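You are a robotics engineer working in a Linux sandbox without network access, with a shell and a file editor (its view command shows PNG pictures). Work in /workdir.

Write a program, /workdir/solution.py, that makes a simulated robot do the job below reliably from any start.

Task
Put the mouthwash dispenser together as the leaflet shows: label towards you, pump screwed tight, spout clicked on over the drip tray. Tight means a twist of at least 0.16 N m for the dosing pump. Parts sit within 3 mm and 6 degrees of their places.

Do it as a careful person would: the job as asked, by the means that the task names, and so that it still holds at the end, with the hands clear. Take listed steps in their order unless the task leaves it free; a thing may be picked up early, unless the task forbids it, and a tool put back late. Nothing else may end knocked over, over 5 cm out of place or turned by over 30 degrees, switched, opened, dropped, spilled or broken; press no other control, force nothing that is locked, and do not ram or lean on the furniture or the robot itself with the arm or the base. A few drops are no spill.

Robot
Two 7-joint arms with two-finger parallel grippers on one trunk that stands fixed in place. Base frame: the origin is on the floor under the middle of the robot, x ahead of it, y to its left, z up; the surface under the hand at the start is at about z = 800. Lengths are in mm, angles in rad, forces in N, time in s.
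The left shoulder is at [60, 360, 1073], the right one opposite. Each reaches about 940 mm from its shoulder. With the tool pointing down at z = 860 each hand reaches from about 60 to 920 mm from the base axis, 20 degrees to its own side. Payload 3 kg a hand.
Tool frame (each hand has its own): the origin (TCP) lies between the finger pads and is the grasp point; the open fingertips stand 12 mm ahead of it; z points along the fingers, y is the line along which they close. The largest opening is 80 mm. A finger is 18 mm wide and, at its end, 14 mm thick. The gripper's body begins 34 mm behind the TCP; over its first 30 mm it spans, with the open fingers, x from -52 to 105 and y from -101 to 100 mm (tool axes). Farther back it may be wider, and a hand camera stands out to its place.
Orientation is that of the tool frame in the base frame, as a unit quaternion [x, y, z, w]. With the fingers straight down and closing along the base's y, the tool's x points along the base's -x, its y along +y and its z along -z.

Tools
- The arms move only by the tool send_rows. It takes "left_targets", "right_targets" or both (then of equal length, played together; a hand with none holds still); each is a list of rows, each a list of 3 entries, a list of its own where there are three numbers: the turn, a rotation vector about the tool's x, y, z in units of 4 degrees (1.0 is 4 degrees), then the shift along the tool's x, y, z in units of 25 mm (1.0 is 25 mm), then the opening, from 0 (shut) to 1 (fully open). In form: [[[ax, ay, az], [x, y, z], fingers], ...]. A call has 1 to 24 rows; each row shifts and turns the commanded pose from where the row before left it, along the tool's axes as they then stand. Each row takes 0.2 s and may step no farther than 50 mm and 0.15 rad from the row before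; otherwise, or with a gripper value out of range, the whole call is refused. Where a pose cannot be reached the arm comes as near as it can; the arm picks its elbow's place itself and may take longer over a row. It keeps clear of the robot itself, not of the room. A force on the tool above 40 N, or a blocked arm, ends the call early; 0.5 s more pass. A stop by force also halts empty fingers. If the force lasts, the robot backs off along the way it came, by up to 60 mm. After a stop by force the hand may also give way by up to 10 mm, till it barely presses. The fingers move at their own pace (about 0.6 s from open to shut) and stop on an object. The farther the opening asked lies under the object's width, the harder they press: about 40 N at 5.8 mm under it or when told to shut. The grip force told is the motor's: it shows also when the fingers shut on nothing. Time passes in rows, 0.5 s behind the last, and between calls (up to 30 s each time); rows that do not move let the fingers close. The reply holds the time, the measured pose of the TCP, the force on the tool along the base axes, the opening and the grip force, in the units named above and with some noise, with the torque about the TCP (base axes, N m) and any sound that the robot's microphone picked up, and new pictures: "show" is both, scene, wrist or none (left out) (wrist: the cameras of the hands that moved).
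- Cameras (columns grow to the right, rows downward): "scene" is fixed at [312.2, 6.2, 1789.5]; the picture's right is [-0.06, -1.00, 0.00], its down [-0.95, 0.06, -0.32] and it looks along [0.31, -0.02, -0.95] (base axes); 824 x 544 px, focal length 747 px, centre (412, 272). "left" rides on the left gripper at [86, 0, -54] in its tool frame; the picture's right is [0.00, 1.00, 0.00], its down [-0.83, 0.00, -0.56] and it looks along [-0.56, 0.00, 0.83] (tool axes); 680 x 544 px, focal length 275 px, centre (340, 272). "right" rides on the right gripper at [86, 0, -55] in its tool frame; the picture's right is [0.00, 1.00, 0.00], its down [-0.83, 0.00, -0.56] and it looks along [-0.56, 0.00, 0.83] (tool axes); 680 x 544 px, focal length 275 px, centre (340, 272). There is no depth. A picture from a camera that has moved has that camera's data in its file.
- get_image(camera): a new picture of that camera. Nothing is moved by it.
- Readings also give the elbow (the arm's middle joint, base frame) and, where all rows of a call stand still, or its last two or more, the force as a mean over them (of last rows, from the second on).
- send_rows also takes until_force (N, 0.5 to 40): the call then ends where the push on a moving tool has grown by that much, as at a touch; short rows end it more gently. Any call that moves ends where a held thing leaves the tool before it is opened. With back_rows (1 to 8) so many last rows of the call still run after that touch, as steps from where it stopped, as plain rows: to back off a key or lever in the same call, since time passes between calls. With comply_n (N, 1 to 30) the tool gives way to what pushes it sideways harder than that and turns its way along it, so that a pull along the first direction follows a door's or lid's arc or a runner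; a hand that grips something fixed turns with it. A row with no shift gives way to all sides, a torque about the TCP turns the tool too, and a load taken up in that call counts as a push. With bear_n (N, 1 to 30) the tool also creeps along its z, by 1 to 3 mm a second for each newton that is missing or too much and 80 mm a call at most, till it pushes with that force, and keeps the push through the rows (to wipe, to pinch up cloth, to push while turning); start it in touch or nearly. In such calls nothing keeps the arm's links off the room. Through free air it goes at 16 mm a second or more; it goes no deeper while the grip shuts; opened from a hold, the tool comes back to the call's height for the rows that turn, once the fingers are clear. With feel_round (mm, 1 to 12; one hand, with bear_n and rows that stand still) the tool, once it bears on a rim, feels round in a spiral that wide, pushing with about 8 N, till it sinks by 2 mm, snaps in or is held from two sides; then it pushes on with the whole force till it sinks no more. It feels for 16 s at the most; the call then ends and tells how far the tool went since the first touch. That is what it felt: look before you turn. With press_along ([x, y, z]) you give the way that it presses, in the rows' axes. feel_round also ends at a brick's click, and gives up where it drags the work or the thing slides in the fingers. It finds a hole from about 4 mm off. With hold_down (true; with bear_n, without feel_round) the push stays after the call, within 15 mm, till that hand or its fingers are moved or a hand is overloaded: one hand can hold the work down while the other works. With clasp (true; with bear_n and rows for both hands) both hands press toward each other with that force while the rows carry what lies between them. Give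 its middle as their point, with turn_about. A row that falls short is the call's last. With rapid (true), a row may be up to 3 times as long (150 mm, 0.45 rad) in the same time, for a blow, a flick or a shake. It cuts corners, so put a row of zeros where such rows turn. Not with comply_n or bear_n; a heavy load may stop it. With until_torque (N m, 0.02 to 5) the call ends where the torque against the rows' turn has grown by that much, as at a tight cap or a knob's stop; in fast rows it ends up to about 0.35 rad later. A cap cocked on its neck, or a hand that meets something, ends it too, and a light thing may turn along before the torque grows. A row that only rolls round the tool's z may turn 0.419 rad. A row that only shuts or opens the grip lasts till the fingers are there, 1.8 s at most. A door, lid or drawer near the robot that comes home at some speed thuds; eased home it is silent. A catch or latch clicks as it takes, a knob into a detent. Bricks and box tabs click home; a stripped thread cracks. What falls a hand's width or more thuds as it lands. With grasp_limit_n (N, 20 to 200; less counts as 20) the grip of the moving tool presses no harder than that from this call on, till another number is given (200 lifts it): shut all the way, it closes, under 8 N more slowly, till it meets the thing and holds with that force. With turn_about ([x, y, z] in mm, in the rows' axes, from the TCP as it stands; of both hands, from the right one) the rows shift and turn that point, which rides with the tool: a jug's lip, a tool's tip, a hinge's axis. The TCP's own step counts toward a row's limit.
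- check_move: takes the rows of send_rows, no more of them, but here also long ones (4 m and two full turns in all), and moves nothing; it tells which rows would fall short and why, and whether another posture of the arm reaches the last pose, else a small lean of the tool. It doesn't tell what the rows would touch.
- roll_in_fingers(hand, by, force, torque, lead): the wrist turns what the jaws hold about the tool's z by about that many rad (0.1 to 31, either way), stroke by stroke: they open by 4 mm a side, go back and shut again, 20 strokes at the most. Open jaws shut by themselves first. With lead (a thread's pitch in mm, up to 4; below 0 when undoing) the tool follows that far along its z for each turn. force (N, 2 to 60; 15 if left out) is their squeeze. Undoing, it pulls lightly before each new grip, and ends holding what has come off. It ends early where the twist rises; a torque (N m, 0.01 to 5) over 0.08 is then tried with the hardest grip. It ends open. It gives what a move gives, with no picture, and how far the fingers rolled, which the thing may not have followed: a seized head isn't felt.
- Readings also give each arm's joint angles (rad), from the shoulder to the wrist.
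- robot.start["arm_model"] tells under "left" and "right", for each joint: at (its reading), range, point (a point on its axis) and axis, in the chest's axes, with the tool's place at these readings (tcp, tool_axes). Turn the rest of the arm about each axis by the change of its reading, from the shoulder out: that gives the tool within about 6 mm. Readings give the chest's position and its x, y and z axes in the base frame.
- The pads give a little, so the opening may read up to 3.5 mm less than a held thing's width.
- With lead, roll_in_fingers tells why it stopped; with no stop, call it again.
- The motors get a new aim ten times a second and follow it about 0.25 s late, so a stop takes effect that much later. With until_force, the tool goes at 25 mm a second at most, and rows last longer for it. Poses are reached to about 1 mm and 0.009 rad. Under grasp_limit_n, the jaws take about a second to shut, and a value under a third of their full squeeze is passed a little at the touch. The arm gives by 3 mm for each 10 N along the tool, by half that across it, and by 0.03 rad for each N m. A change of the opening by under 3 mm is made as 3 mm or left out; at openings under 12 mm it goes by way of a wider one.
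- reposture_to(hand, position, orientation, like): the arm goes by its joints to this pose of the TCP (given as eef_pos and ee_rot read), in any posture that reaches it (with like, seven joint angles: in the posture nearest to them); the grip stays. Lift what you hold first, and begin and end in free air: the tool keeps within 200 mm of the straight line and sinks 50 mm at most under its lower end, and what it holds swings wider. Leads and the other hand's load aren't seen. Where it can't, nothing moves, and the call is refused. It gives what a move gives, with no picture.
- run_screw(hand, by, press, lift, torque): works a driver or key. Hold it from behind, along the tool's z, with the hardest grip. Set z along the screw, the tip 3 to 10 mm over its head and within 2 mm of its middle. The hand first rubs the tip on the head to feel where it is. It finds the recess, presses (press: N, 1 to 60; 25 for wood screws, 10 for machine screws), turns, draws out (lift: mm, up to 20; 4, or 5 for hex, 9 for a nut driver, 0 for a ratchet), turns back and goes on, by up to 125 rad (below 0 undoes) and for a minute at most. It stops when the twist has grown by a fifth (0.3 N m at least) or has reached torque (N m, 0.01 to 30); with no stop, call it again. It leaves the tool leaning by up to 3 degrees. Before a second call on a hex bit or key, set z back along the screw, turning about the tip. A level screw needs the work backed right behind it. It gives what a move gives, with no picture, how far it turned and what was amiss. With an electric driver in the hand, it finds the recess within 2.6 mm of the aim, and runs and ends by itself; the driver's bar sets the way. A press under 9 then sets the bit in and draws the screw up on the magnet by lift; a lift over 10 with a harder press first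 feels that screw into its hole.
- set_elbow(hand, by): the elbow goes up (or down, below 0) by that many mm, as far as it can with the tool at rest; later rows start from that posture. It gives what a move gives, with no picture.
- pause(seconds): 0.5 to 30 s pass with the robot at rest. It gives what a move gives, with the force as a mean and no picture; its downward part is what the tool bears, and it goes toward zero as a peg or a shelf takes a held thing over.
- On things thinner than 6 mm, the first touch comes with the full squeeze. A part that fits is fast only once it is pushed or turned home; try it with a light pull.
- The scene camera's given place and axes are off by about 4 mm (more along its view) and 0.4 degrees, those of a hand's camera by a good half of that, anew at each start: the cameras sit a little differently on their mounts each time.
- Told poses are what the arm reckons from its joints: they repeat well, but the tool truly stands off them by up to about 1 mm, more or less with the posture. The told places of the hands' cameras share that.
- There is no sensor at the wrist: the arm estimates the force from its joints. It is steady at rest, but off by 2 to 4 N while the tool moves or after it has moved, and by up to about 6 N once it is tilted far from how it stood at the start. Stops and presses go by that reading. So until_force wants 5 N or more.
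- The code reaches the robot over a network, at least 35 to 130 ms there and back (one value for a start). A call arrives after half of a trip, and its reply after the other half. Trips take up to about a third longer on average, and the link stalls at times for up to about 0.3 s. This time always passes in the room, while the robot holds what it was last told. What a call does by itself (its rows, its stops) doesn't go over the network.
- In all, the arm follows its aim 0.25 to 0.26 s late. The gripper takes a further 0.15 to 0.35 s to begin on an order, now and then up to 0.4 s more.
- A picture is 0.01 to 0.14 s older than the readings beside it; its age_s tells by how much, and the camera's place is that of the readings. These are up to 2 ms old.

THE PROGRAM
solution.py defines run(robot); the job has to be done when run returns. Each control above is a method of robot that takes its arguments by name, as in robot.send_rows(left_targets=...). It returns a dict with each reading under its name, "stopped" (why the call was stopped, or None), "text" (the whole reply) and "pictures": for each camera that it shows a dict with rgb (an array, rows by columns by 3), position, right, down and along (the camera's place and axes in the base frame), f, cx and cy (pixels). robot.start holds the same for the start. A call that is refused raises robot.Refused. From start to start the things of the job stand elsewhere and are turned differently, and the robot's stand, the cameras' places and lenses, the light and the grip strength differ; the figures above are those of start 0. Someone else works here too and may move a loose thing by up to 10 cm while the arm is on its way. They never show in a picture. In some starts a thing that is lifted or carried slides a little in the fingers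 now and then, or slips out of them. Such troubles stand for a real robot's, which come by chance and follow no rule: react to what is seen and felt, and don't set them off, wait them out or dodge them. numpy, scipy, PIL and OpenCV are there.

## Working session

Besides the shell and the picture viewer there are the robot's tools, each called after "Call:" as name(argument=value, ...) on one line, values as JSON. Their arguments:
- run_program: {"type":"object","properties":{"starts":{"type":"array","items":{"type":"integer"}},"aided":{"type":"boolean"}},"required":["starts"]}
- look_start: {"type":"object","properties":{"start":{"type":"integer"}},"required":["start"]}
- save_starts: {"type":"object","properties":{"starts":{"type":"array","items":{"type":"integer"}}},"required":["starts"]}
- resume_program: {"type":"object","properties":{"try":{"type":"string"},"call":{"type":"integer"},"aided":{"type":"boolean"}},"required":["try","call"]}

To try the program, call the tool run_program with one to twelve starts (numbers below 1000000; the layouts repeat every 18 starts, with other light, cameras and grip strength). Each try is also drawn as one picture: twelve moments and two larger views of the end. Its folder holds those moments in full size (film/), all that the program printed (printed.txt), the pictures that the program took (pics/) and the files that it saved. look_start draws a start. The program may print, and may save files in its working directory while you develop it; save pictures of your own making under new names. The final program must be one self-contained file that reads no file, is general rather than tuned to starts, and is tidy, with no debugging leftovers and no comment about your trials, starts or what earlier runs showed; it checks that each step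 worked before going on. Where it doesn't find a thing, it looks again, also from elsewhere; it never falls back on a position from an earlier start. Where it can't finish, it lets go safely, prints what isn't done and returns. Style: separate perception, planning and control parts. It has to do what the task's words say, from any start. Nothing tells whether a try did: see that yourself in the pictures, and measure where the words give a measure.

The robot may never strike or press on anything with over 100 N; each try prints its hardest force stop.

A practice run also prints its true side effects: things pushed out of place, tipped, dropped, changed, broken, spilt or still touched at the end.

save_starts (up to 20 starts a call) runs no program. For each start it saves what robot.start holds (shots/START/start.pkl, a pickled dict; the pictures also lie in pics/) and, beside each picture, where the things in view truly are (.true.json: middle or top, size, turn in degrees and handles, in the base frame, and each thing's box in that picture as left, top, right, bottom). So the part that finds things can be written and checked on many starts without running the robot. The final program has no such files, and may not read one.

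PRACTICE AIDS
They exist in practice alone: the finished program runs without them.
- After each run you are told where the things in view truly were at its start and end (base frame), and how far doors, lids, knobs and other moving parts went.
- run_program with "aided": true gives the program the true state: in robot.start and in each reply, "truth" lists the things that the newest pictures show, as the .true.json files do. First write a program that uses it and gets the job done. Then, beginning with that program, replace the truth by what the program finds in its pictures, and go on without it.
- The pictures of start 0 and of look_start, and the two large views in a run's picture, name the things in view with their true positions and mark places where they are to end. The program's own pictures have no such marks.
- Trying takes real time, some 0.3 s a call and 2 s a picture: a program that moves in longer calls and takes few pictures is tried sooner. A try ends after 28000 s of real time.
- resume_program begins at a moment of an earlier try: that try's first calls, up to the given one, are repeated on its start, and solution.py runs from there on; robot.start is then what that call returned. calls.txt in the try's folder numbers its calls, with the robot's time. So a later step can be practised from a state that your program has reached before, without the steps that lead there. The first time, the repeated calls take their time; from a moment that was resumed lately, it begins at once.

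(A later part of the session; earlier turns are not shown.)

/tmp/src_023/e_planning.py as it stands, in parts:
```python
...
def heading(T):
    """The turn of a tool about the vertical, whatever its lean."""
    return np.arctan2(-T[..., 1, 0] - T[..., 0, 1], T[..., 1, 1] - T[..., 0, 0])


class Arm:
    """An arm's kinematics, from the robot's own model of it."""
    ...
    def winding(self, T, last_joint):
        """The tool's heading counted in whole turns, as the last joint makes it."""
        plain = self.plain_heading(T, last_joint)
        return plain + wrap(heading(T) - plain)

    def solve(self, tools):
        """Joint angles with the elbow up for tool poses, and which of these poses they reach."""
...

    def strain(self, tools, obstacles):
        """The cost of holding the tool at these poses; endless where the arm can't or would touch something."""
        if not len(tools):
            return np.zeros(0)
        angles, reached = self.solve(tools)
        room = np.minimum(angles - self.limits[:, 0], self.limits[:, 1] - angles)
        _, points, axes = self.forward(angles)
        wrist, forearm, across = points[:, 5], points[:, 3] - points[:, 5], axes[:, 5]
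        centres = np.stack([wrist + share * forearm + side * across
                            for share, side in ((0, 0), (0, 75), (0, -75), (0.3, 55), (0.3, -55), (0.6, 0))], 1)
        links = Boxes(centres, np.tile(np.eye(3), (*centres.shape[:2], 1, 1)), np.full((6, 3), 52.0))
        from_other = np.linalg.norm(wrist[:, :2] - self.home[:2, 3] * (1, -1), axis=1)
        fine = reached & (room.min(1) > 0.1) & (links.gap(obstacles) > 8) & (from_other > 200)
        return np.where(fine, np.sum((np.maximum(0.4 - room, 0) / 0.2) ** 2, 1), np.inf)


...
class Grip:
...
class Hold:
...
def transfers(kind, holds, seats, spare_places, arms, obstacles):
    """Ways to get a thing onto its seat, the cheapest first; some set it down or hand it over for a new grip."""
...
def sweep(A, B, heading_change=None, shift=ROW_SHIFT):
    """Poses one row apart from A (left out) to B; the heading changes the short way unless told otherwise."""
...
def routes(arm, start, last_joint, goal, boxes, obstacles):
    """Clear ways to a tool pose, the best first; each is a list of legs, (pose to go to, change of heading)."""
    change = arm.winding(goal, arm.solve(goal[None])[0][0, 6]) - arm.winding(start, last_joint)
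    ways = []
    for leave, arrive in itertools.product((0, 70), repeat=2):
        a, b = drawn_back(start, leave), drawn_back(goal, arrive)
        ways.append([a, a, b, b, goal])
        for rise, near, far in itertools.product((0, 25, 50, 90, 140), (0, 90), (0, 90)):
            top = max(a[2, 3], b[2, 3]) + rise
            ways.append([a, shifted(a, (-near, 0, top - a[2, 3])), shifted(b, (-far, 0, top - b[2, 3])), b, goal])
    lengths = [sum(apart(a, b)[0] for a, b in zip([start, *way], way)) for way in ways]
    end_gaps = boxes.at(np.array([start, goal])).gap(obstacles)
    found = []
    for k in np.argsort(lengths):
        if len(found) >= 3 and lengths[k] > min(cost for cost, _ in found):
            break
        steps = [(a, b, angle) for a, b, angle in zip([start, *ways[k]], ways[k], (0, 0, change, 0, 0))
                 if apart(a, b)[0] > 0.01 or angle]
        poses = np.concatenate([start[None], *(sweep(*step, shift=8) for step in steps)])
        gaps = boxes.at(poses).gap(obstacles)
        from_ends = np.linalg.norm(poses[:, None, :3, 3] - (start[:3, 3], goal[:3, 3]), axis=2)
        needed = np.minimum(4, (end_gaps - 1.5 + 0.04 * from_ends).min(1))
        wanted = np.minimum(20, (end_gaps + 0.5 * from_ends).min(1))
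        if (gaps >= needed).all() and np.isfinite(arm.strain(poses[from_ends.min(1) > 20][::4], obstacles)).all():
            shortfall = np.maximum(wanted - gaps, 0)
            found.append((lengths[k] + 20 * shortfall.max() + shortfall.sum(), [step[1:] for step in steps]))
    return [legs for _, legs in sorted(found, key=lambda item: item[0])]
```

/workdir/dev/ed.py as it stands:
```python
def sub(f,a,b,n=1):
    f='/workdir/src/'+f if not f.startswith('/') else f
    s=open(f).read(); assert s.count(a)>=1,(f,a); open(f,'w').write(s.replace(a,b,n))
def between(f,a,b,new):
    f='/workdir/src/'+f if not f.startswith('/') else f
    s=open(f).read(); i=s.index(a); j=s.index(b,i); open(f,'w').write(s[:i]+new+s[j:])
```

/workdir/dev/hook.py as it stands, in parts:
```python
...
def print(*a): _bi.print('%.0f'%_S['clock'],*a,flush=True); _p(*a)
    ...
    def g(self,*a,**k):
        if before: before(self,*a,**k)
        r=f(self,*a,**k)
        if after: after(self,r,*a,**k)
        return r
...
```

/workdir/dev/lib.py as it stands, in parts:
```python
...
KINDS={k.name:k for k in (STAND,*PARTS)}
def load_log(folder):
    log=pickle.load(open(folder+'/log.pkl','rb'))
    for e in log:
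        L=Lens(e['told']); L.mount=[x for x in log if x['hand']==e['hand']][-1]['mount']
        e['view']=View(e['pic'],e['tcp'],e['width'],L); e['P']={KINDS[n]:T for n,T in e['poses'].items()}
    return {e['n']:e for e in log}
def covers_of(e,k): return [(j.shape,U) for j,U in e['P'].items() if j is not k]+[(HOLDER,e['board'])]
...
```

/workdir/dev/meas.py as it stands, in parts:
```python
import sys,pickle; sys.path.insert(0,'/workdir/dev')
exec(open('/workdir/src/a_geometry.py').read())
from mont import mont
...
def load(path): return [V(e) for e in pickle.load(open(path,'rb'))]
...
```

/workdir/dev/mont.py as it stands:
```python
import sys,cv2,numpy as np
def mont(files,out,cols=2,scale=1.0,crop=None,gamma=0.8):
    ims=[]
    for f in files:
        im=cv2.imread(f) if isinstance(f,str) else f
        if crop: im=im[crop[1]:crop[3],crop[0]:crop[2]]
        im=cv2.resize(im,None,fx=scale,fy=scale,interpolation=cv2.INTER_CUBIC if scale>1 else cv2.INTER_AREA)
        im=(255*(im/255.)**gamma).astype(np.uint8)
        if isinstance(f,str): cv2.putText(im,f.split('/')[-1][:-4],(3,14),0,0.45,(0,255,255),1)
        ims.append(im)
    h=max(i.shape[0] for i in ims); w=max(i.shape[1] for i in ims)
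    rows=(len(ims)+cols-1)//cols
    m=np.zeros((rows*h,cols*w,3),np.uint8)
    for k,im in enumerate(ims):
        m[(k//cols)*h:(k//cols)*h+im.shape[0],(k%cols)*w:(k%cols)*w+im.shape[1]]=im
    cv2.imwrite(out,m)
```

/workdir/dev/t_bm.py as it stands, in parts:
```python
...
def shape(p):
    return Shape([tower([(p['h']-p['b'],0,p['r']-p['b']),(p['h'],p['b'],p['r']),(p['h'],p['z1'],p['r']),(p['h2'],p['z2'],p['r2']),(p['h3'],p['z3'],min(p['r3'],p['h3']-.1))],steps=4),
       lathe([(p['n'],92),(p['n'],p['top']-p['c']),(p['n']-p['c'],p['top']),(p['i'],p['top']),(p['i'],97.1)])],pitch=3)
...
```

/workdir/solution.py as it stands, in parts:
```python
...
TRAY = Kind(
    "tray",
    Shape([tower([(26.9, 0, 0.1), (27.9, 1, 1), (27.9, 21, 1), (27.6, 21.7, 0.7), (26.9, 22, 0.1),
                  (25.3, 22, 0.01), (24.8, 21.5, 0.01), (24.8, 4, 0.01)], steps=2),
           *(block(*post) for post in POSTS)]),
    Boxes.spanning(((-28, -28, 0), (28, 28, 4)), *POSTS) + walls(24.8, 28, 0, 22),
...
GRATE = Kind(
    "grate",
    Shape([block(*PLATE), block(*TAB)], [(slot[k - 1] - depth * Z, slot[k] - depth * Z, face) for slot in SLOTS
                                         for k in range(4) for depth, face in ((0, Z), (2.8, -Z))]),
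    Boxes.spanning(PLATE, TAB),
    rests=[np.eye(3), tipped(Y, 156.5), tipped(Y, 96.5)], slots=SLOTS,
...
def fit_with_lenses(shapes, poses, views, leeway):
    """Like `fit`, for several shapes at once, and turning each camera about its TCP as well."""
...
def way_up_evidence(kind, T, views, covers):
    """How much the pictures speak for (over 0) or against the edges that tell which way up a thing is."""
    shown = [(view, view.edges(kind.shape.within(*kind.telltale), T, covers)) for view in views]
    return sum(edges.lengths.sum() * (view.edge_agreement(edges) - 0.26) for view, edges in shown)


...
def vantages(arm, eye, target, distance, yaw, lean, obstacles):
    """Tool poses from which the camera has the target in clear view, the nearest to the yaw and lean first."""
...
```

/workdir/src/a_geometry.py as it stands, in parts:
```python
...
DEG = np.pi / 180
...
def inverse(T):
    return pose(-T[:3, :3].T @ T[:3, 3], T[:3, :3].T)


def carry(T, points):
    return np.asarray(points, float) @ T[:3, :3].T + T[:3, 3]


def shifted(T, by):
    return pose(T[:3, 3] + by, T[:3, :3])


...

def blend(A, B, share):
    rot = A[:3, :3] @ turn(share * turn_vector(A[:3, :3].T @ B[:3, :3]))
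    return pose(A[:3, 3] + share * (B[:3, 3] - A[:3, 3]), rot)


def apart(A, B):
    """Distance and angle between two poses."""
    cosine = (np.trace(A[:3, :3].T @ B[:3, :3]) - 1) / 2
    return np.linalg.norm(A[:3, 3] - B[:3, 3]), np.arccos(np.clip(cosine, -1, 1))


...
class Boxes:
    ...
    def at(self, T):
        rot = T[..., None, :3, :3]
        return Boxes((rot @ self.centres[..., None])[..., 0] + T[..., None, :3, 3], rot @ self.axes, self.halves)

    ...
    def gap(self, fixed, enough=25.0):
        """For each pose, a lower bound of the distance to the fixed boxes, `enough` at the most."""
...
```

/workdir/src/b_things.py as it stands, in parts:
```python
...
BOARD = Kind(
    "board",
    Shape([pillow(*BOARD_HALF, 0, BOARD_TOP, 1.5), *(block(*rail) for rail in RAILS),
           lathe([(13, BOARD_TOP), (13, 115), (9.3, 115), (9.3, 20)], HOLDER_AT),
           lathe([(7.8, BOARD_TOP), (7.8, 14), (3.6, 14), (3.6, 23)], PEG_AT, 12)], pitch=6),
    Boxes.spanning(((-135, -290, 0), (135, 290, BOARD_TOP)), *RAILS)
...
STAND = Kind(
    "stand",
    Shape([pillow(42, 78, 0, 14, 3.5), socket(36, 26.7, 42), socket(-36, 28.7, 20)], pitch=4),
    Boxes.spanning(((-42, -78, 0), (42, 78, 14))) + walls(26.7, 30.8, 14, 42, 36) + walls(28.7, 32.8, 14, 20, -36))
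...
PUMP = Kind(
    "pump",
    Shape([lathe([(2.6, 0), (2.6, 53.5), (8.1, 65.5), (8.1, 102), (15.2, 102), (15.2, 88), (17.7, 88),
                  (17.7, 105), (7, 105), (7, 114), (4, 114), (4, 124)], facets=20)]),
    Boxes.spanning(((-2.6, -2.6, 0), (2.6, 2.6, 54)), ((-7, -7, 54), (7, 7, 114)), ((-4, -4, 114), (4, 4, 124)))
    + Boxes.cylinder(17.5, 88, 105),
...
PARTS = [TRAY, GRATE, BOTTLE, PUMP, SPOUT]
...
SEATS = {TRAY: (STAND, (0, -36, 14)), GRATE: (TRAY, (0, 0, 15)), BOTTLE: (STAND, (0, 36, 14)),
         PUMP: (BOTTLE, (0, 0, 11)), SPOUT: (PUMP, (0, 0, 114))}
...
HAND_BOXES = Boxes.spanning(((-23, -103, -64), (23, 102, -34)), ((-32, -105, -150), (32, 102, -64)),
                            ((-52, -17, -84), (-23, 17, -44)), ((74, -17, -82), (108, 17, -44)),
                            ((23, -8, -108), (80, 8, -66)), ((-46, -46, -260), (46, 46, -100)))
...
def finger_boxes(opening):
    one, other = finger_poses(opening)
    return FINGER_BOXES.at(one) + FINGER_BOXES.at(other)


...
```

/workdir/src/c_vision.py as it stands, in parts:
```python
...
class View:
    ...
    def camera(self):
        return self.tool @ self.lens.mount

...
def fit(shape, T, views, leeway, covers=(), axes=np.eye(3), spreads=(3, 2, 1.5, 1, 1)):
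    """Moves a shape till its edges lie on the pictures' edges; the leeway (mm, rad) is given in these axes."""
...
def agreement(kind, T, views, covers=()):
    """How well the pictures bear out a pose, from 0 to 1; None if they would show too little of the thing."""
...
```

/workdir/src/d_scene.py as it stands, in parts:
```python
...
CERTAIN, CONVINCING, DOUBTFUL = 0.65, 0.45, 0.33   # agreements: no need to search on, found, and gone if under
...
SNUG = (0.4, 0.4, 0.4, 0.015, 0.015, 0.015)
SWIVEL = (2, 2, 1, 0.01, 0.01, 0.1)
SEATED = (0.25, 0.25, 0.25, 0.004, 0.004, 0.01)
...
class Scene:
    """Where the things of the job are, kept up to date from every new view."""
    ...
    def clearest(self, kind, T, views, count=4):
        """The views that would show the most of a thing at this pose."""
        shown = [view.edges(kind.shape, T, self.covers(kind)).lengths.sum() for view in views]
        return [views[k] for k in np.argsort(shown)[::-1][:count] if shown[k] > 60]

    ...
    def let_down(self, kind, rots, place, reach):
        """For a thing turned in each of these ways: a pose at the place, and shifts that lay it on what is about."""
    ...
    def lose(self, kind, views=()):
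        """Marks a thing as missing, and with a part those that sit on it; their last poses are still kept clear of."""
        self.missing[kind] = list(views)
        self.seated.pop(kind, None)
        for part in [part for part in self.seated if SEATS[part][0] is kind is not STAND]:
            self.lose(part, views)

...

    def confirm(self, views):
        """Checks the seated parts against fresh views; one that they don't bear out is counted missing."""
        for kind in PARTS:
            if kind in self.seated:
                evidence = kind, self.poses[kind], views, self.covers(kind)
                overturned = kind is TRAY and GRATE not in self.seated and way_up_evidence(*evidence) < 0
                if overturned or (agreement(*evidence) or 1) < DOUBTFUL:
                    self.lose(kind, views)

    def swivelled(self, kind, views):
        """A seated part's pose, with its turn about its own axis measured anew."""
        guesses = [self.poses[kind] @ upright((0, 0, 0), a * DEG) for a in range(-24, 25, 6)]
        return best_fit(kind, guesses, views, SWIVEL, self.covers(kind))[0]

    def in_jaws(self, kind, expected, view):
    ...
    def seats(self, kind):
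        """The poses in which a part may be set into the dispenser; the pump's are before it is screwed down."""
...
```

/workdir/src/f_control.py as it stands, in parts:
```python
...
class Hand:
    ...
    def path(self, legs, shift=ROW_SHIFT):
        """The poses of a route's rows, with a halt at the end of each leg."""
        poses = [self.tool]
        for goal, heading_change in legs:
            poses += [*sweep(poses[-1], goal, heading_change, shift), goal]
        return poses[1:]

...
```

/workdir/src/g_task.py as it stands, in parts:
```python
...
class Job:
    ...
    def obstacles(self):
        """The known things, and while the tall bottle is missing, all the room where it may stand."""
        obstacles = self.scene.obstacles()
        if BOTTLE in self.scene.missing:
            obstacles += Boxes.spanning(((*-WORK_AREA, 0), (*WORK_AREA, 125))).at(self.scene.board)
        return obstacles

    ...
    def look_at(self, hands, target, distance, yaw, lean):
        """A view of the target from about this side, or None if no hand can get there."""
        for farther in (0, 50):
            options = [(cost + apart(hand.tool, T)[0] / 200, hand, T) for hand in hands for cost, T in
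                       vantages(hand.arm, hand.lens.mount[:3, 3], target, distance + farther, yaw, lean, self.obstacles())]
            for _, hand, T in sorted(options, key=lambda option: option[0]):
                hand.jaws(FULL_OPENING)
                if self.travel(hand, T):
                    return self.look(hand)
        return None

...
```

```bash
cd /workdir; grep -E "look" runs/027_start105/trace.txt | sed -n '9,52p' | cut -c1-170 | awk 'NR%2==1'; cd dev; export OMP_NUM_THREADS=1; python - <<'E'
from lib import *
log=load_log('/workdir/runs/027_start106'); e=log[28]
d=pickle.load(open('/workdir/shots/16/start.pkl','rb')); arm=Arm('right',d)
sc=Scene(); sc.poses={k:T for k,T in e['P'].items() if k is not PUMP}; sc.poses[BOARD]=e['board']; sc.missing={}; sc.seated={KINDS[n]:T for n,T in e['seated'].items()}
tool=e['view'].tool; inj=inverse(tool)@e['P'][PUMP]; g=Grip(inverse(inj),34.2); h=Hold(arm,g,g.tool,g.opening,0)
ops=transfers(PUMP,[h],sc.seats(PUMP),lambda r:[],[arm],sc.obstacles())
q,ok=arm.solve(tool[None]); np.set_printoptions(precision=2); print(q,ok,arm.limits.T,arm.strain(tool[None],sc.obstacles()))
boxes=HAND_BOXES+finger_boxes(34)+PUMP.boxes.at(inj)
for o in ops:
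    goal=shifted(o.goal@g.tool,Z*110); print(o.cost,goal[:3,3],heading(goal)/DEG,arm.solve(goal[None]),arm.strain(goal[None],sc.obstacles()),len(routes(arm,tool,q[0,6],goal,boxes,sc.obstacles())), (arm.winding(goal, arm.solve(goal[None])[0][0, 6]) - arm.winding(tool, q[0,6]))/DEG)
E
```

```text
  160   look 17 l [755.2 120.2 843.4] head -106 lean 1 j3 0.2 | tray 0.70 [-0.7 -0.9 -0.7]
  176   look 19 l [476.5 -93.7 881.6] head 180 lean 1 j3 0.6 | grate 0.40 [ 0.8 -1.8  1. ], tray 0.76 [-1.4 -0.2 -2.4]
  188   look 21 l [ 477.8 -121.1  849.5] head -0 lean 0 j3 0.0 | grate 0.76 [ 0.3  0.1 -1. ], tray 0.73 [ 1.3  0.4 -1.9]
  204   look 23 l [650.2 -47.7 867.1] head -90 lean 1 j3 0.2 | stand 0.72 [-0.4  0.1 -0.5], bottle 0.54 [ 1.3 -0.6 -0. ], grate 0.33 [ 0.3  0.2 -0.7], tray 0.74 [-0.6 -1.
  218   look 25 l [648.3 -46.9 907.6] head -90 lean 2 j3 0.2 | stand 0.75 [-0.5  0.3 -0.4], bottle 0.62 [ 1.3 -0.6 -0. ], tray 0.77 [-1.  -1.1 -1.2]
  232   look 27 r [ 600.3 -144.5  860.2] head -86 lean 23 j3 -0.1 | stand 0.78 [ 0.6  0.1 -0.2], grate 0.82 [ 0.6 -0.8  0. ], tray 0.71
  246   look 29 r [673.3 -44.4 877.1] head -90 lean 24 j3 -0.1 | stand 0.72 [ 0.6 -0.3  0.3], bottle 0.82 [ 1.3 -0.6 -0. ], tray 0.62, grate 0.88 [ 0.4 -0.8  1. ]
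  260   look 31 r [672.8 -67.8 913.5] head -90 lean 23 j3 -0.1 | stand 0.79 [ 0.7 -0.4  0.7], bottle 0.71 [ 1.3 -0.6 -0. ], tray 0.83, grate 0.82 [ 1.  -0.1  0.9]
  270   look 33 r [774.8  -0.4 920.1] head 38 lean 15 j3 0.1 | stand 0.78 [ 0.4 -1.5  0.7], bottle 0.86 [ 1.  -0.5  0. ]
  287   look 35 r [650.1  24.6 946.5] head 180 lean 14 j3 0.6 | stand 0.71 [ 0.6 -1.6  0.6], tray 0.50, grate 0.78, bottle 0.67 [ 0.1 -1.5  6.9]
  322   look 37 r [650.3  24.8 946.3] head -180 lean 13 j3 0.6 | stand 0.73 [ 0.7 -1.5  0.6], tray 0.52, grate 0.78, bottle 0.79 [-0.1 -1.5  0.6]
  332   look 39 r [650.5  24.3 951.4] head 180 lean 13 j3 0.6 | stand 0.72 [ 0.9 -1.6  0.6], tray 0.52, grate 0.73, bottle 0.85 [-0.3 -0.9  0.4]
  355   look 41 r [ 835.9 -298.7  894.2] head 5 lean 14 j3 -0.2 | pump 0.74 [ 0.4 -0.7 -0. ]
  367   look 43 r [ 840.5 -310.1  845.4] head 5 lean 14 j3 -0.2 | pump 0.74 [-0.3 -1.   0.8]
  384   look 45 r [475.  -85.2 886.7] head 90 lean 3 j3 0.1 | pump 0.74 [ 1. -1.  0.]
  391   look 47 r [474.9 -67.2 842.6] head 90 lean 40 j3 0.0 | pump 0.60 [ 1.2 -1.   0.1]
  408   look 49 r [ 632.4   25.2 1047.3] head -1 lean 40 j3 -0.2 | bottle 0.64, pump 0.71 [ 3.5 -0.8  1.5]
  421   look 51 r [627.   24.7 982.4] head -0 lean 46 j3 -0.3 | stand 0.73 [ 1.  -1.2  0.8], tray 0.52, grate 0.79, bottle 0.59, pump 0.70 [ 2.6 -0.2  1.7]
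  445   look 53 l [650.8  24.  990.7] head -75 lean 0 j3 0.2 | bottle 0.71, pump 0.51
  528   look 55 r [ 666.9 -265.2  890.3] head 56 lean 30 j3 0.0 | spout 0.74 [-0.1 -1.7  1. ]
  540   look 57 r [ 678.4 -242.3  849. ] head 56 lean 30 j3 0.1 | spout 0.69 [ 0.  -1.5  1.7]
  550   look 59 r [649.8  24.  990. ] head 73 lean 24 j3 0.1 | stand 0.74 [ 0.8 -1.4  0.9], tray 0.54, grate 0.87, bottle 0.69, pump 0.55, spout 0.68 [ 0.2 -1.7  1.5]
[[-0.07  0.44  0.1   2.43 -0.11 -0.22 -3.17]] [ True] [[-2.86 -1.73 -2.86  0.65 -2.86 -0.58 -3.65]
 [ 2.86  1.73  2.86  3.04  2.86  3.12  2.08]] [0.05]
3.5379256441502296 [ 748.66  -77.02 1047.66] 75.46794773515556 (array([[ 0.25,  0.47,  0.  ,  1.68,  1.34,  0.88, -1.94]]), array([ True])) [0.] 0 -113.39019780110038
3.5379256441502296 [ 748.18  -76.81 1047.66] 60.46794773515555 (array([[ 0.33,  0.41,  0.  ,  1.77,  1.52,  0.59, -1.93]]), array([ True])) [0.] 0 -128.39019780110038
3.6205521598664294 [ 749.18  -77.1  1047.66] 90.46794773515555 (array([[ 0.2 ,  0.58,  0.  ,  1.5 ,  1.18,  1.16, -1.96]]), array([ True])) [0.] 0 -98.3901978011004
```

```bash
cd /workdir/dev; export OMP_NUM_THREADS=1; python - <<'E'
from lib import *
log=load_log('/workdir/runs/027_start106'); e=log[28]
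d=pickle.load(open('/workdir/shots/16/start.pkl','rb')); arm=Arm('right',d)
sc=Scene(); sc.poses={k:T for k,T in e['P'].items() if k is not PUMP}; sc.poses[BOARD]=e['board']; sc.missing={}; sc.seated={KINDS[n]:T for n,T in e['seated'].items()}
tool=e['view'].tool; inj=inverse(tool)@e['P'][PUMP]; g=Grip(inverse(inj),34.2); h=Hold(arm,g,g.tool,g.opening,0)
ops=transfers(PUMP,[h],sc.seats(PUMP),lambda r:[],[arm],sc.obstacles())
np.set_printoptions(precision=2)
boxes=HAND_BOXES+finger_boxes(34)+PUMP.boxes.at(inj)
goal=shifted(ops[0].goal@g.tool,Z*110)
a=shifted(tool,Z*(goal[2,3]-tool[2,3])); P=np.concatenate([sweep(tool,a,0,40),sweep(a,goal,-113.39*DEG,20)])
q,ok=arm.solve(P)
for T,qq,o,s,gp in zip(P,q,ok,arm.strain(P,sc.obstacles()),boxes.at(P).gap(sc.obstacles())): print(T[:3,3].round(),qq,o,'%.1f %.0f'%(s,gp))
E
```

```text
[ 626. -322.  872.] [-0.12  0.34  0.18  2.46 -0.   -0.14 -3.26] True 0.0 25
[ 626. -322.  907.] [-0.01  0.24  0.14  2.45  0.45 -0.04 -3.63] True inf 25
[ 626. -322.  942.] [ 0.11  0.15  0.01  2.46  0.38  0.05 -3.55] True inf 25
[ 626. -322.  978.] [ 0.09  0.06  0.    2.46  0.23  0.13 -3.43] True 0.8 25
[ 626. -322. 1013.] [ 0.08 -0.01  0.    2.44  0.17  0.22 -3.37] True 0.4 25
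[ 626. -322. 1048.] [ 0.07 -0.08  0.    2.41  0.13  0.32 -3.34] True 0.2 25
[ 632. -309. 1048.] [ 0.1  -0.06  0.    2.38  0.23  0.34 -3.3 ] True 0.1 25
[ 638. -296. 1048.] [ 0.12 -0.03  0.    2.35  0.33  0.36 -3.26] True 0.0 25
[ 645. -283. 1048.] [ 0.13 -0.01  0.    2.31  0.43  0.38 -3.21] True 0.0 25
[ 651. -270. 1048.] [ 0.15  0.01  0.    2.28  0.51  0.41 -3.16] True 0.0 25
[ 658. -257. 1048.] [ 0.16  0.04  0.    2.24  0.59  0.44 -3.1 ] True 0.0 25
[ 664. -244. 1048.] [ 0.17  0.06  0.    2.2   0.66  0.47 -3.03] True 0.0 25
[ 671. -232. 1048.] [ 0.18  0.09  0.    2.16  0.73  0.5  -2.97] True 0.0 25
[ 677. -219. 1048.] [ 0.19  0.12  0.    2.13  0.8   0.53 -2.9 ] True 0.0 25
[ 684. -206. 1048.] [ 0.2   0.15  0.    2.09  0.86  0.56 -2.82] True 0.0 25
[ 690. -193. 1048.] [ 0.21  0.17  0.    2.05  0.91  0.59 -2.74] True 0.0 25
[ 697. -180. 1048.] [ 0.21  0.2   0.    2.01  0.97  0.62 -2.66] True 0.0 25
[ 703. -167. 1048.] [ 0.22  0.23  0.    1.97  1.02  0.65 -2.58] True 0.0 25
[ 710. -154. 1048.] [ 0.22  0.26  0.    1.93  1.07  0.69 -2.49] True 0.0 25
[ 716. -141. 1048.] [ 0.23  0.3   0.    1.89  1.12  0.72 -2.41] True 0.0 25
[ 723. -129. 1048.] [ 0.23  0.33  0.    1.85  1.17  0.75 -2.32] True 0.0 25
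[ 729. -116. 1048.] [ 0.24  0.36  0.    1.81  1.21  0.78 -2.23] True 0.0 25
[ 736. -103. 1048.] [ 0.24  0.4   0.    1.77  1.25  0.81 -2.13] True 0.0 24
[ 742.  -90. 1048.] [ 0.25  0.43  0.    1.72  1.3   0.85 -2.04] True 0.0 14
[ 749.  -77. 1048.] [ 0.25  0.47  0.    1.68  1.34  0.88 -1.94] True 0.0 14
```

```bash
cd /workdir/dev; export OMP_NUM_THREADS=1; cat > t_conf.py <<'E'
from lib import *
from multiprocessing import Pool
PLAY=(1.5,1.5,1,.01,.01,.03)
def sco(k,T,v,cov): return agreement(k,fit(k.shape,T,[v],PLAY,cov),[v],cov)
def one(f):
    out=[]
    if not os.path.exists(f+'/log.pkl'): return out
    log=load_log(f); ns=[n for n in log if 'spout' in log[n].get('seated',{})]
    if len(ns)<3: return out
    es=[log[n] for n in ns[-3:]]; e=es[-1]
    for k in PARTS:
        cov=covers_of(e,k); out.append(('in',k.name,f[-11:],[sco(k,e['P'][k],x['view'],cov) for x in es],agreement(k,e['P'][k],[x['view'] for x in es],cov)))
        far=[x for x in log.values() if x['n']>8 and not x['load'] and k.name not in x['seated'] and (SEATS[k][0] is STAND or SEATS[k][0].name in x['seated']) and STAND in x['P'] and apart(x['P'][STAND],e['P'][STAND])[0]<3 and k in x['P'] and apart(x['P'][k],e['P'][k])[0]>30 and np.linalg.norm(x['view'].camera[:3,3]-e['P'][k][:3,3])<280]
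        s=[sco(k,e['P'][k],x['view'],covers_of(x,k)) for x in far[:3]]
        if any(s): out.append(('out',k.name,f[-11:],s,0))
    return out
if __name__=='__main__':
    with Pool(2) as p: R=sum(p.map(one,sorted(glob.glob('/workdir/runs/02[2367]_start*')),1),[])
    for w in ('in','out'):
        for k in PARTS:
            r=[[a for a in x[3] if a is not None] for x in R if x[0]==w and x[1]==k.name]; r=[a for a in r if a]
            if r: print(w,k.name,len(r),'max',np.percentile([max(a) for a in r],[0,10,50,90,100]).round(2).tolist(),'mean',np.percentile([np.mean(a) for a in r],[0,10,50,90,100]).round(2).tolist(),'plain',np.percentile([x[4] or 0 for x in R if x[0]==w and x[1]==k.name],[0,10,50]).round(2).tolist())
E
python t_conf.py
```

```text
in tray 32 max [0.6, 0.61, 0.67, 0.76, 0.82] mean [0.52, 0.55, 0.59, 0.66, 0.69] plain [0.48, 0.53, 0.57]
in grate 32 max [0.79, 0.83, 0.87, 0.91, 0.92] mean [0.74, 0.8, 0.84, 0.89, 0.9] plain [0.43, 0.6, 0.78]
in bottle 32 max [0.76, 0.79, 0.84, 0.88, 0.9] mean [0.67, 0.72, 0.77, 0.81, 0.83] plain [0.65, 0.67, 0.71]
in pump 32 max [0.55, 0.62, 0.69, 0.77, 0.91] mean [0.54, 0.58, 0.66, 0.73, 0.74] plain [0.32, 0.44, 0.55]
in spout 32 max [0.56, 0.78, 0.84, 0.87, 0.89] mean [0.54, 0.75, 0.81, 0.83, 0.85] plain [0.53, 0.68, 0.74]
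out tray 2 max [0.02, 0.03, 0.07, 0.11, 0.12] mean [0.01, 0.02, 0.06, 0.1, 0.11] plain [0.0, 0.0, 0.0]
out grate 28 max [0.12, 0.15, 0.28, 0.33, 0.46] mean [0.12, 0.15, 0.26, 0.33, 0.41] plain [0.0, 0.0, 0.0]
out bottle 27 max [0.0, 0.02, 0.03, 0.15, 0.27] mean [0.0, 0.01, 0.02, 0.14, 0.18] plain [0.0, 0.0, 0.0]
out pump 4 max [0.18, 0.18, 0.23, 0.54, 0.66] mean [0.18, 0.18, 0.23, 0.54, 0.66] plain [0.0, 0.0, 0.0]
out spout 24 max [0.01, 0.05, 0.07, 0.15, 0.16] mean [0.01, 0.04, 0.07, 0.15, 0.16] plain [0.0, 0.0, 0.0]
```

```bash
cd /workdir && python - <<'E'
import sys; sys.path.insert(0,'dev')
from ed import *
between('d_scene.py','''    def confirm(self, views):''','''    def swivelled(''','''    def confirm(self, views):
        """Checks the seated parts against fresh views; one that they don't bear out is counted missing."""
        for kind in PARTS:
            if kind in self.seated and not self.bear_out(kind, self.clearest(kind, self.poses[kind], views, 3)):
                self.lose(kind, views)

    def bear_out(self, kind, views):
        T, covers = self.poses[kind], self.covers(kind)
        if kind is TRAY and GRATE not in self.seated and way_up_evidence(kind, T, views, covers) < 0:
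            return False
        scores = [agreement(kind, fit(kind.shape, T, [view], PLAY, covers), [view], covers) or 0.0 for view in views]
        return not scores or np.mean(scores) > (DOUBTFUL + CONVINCING) / 2

''')
sub('d_scene.py','''SWIVEL = (2''','''PLAY = (1.5, 1.5, 1, 0.01, 0.01, 0.03)
SWIVEL = (2''')
sub('e_planning.py','''    def strain(self, tools, obstacles):''','''    def strain(self, tools, obstacles, least_room=0.1):''')
sub('e_planning.py','(room.min(1) > 0.1)','(room.min(1) >= least_room)')
sub('e_planning.py','''        if (gaps >= needed).all() and np.isfinite(arm.strain(poses[from_ends.min(1) > 20][::4], obstacles)).all():''','''        if (gaps >= needed).all() and np.isfinite(arm.strain(poses[from_ends.min(1) > 20][::4], obstacles, 0)).all():''')
E
dev/build.sh final; cp solution.py /tmp/final_a.py; awk 'length>120' solution.py | wc -l
```

```text
4
real	0m0.664s
user	0m0.748s
sys	0m0.097s
```

```bash
cd /workdir; awk 'length>120 {print FILENAME": "FNR": "$0}' src/*.py; python - <<'E'
import ast,re,collections
s=open('solution.py').read(); t=ast.parse(s)
names=collections.Counter(re.findall(r'[A-Za-z_]\w*',re.sub(r'#.*','',s)))
for n in ast.walk(t):
    if isinstance(n,(ast.FunctionDef,ast.ClassDef)) and names[n.name]<2: print('unused',n.name)
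    if isinstance(n,ast.Name) and isinstance(n.ctx,ast.Store) and names[n.id]<2: print('unused var',n.id)
    if isinstance(n,ast.Attribute) and isinstance(n.ctx,ast.Store) and names[n.attr]<2: print('unused attr',n.attr)
    if isinstance(n,ast.FunctionDef):
        st={x.id for x in ast.walk(n) if isinstance(x,ast.Name) and isinstance(x.ctx,ast.Store)}|{a.arg for a in n.args.args}
        ld={x.id for x in ast.walk(n) if isinstance(x,ast.Name) and isinstance(x.ctx,ast.Load)}
        for x in st-ld-{'_','self','cls'}: print('unused local',n.name,x)
E
```

```text
src/d_scene.py: 117:         self.poses[BOARD], self.poses[STAND] = fit_with_lenses((BOARD.shape, STAND.shape), (board, stand), views, leeway)
src/d_scene.py: 144:         """The best of these guesses, fitted; it counts for less if it hovers, is sunk into something or shows little."""
src/d_scene.py: 368:         return self.let_down(kind, [T[:3, :3] if kind.symmetry else kind.rests[0]], carry(T, kind.shape.middle), 0)[0][0]
src/g_task.py: 115:                        vantages(hand.arm, hand.lens.mount[:3, 3], target, distance + farther, yaw, lean, self.obstacles())]
unused blend
unused run
unused __add__
```

```bash
cd /workdir && python - <<'E'
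import sys; sys.path.insert(0,'dev')
from ed import *
between('a_geometry.py','def blend(','def apart(','')
sub('d_scene.py','''        self.poses[BOARD], self.poses[STAND] = fit_with_lenses((BOARD.shape, STAND.shape), (board, stand), views, leeway)''','''        board, stand = fit_with_lenses((BOARD.shape, STAND.shape), (board, stand), views, leeway)
        self.poses.update({BOARD: board, STAND: stand})''')
sub('d_scene.py','''"""The best of these guesses, fitted; it counts for less if it hovers, is sunk into something or shows little."""''','''"""The best of these guesses, fitted; it counts for less if it hovers, is sunk in something or shows little."""''')
sub('d_scene.py','''        return self.let_down(kind, [T[:3, :3] if kind.symmetry else kind.rests[0]], carry(T, kind.shape.middle), 0)[0][0]''','''        rot = T[:3, :3] if kind.symmetry else kind.rests[0]
        return self.let_down(kind, [rot], carry(T, kind.shape.middle), 0)[0][0]''')
sub('g_task.py','''        for farther in (0, 50):
            options = [(cost + apart(hand.tool, T)[0] / 200, hand, T) for hand in hands for cost, T in
                       vantages(hand.arm, hand.lens.mount[:3, 3], target, distance + farther, yaw, lean, self.obstacles())]''','''        for away in (distance, distance + 50):
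            options = [(cost + apart(hand.tool, T)[0] / 200, hand, T) for hand in hands for cost, T in
                       vantages(hand.arm, hand.lens.mount[:3, 3], target, away, yaw, lean, self.obstacles())]''')
E
dev/build.sh final; awk 'length>120' solution.py | wc -l; cp -r src /tmp/src_028; md5sum solution.py
```

```text
0
f4ca563f6a78340f4781f3a794997118  solution.py
real	0m0.669s
user	0m0.799s
sys	0m0.063s
```

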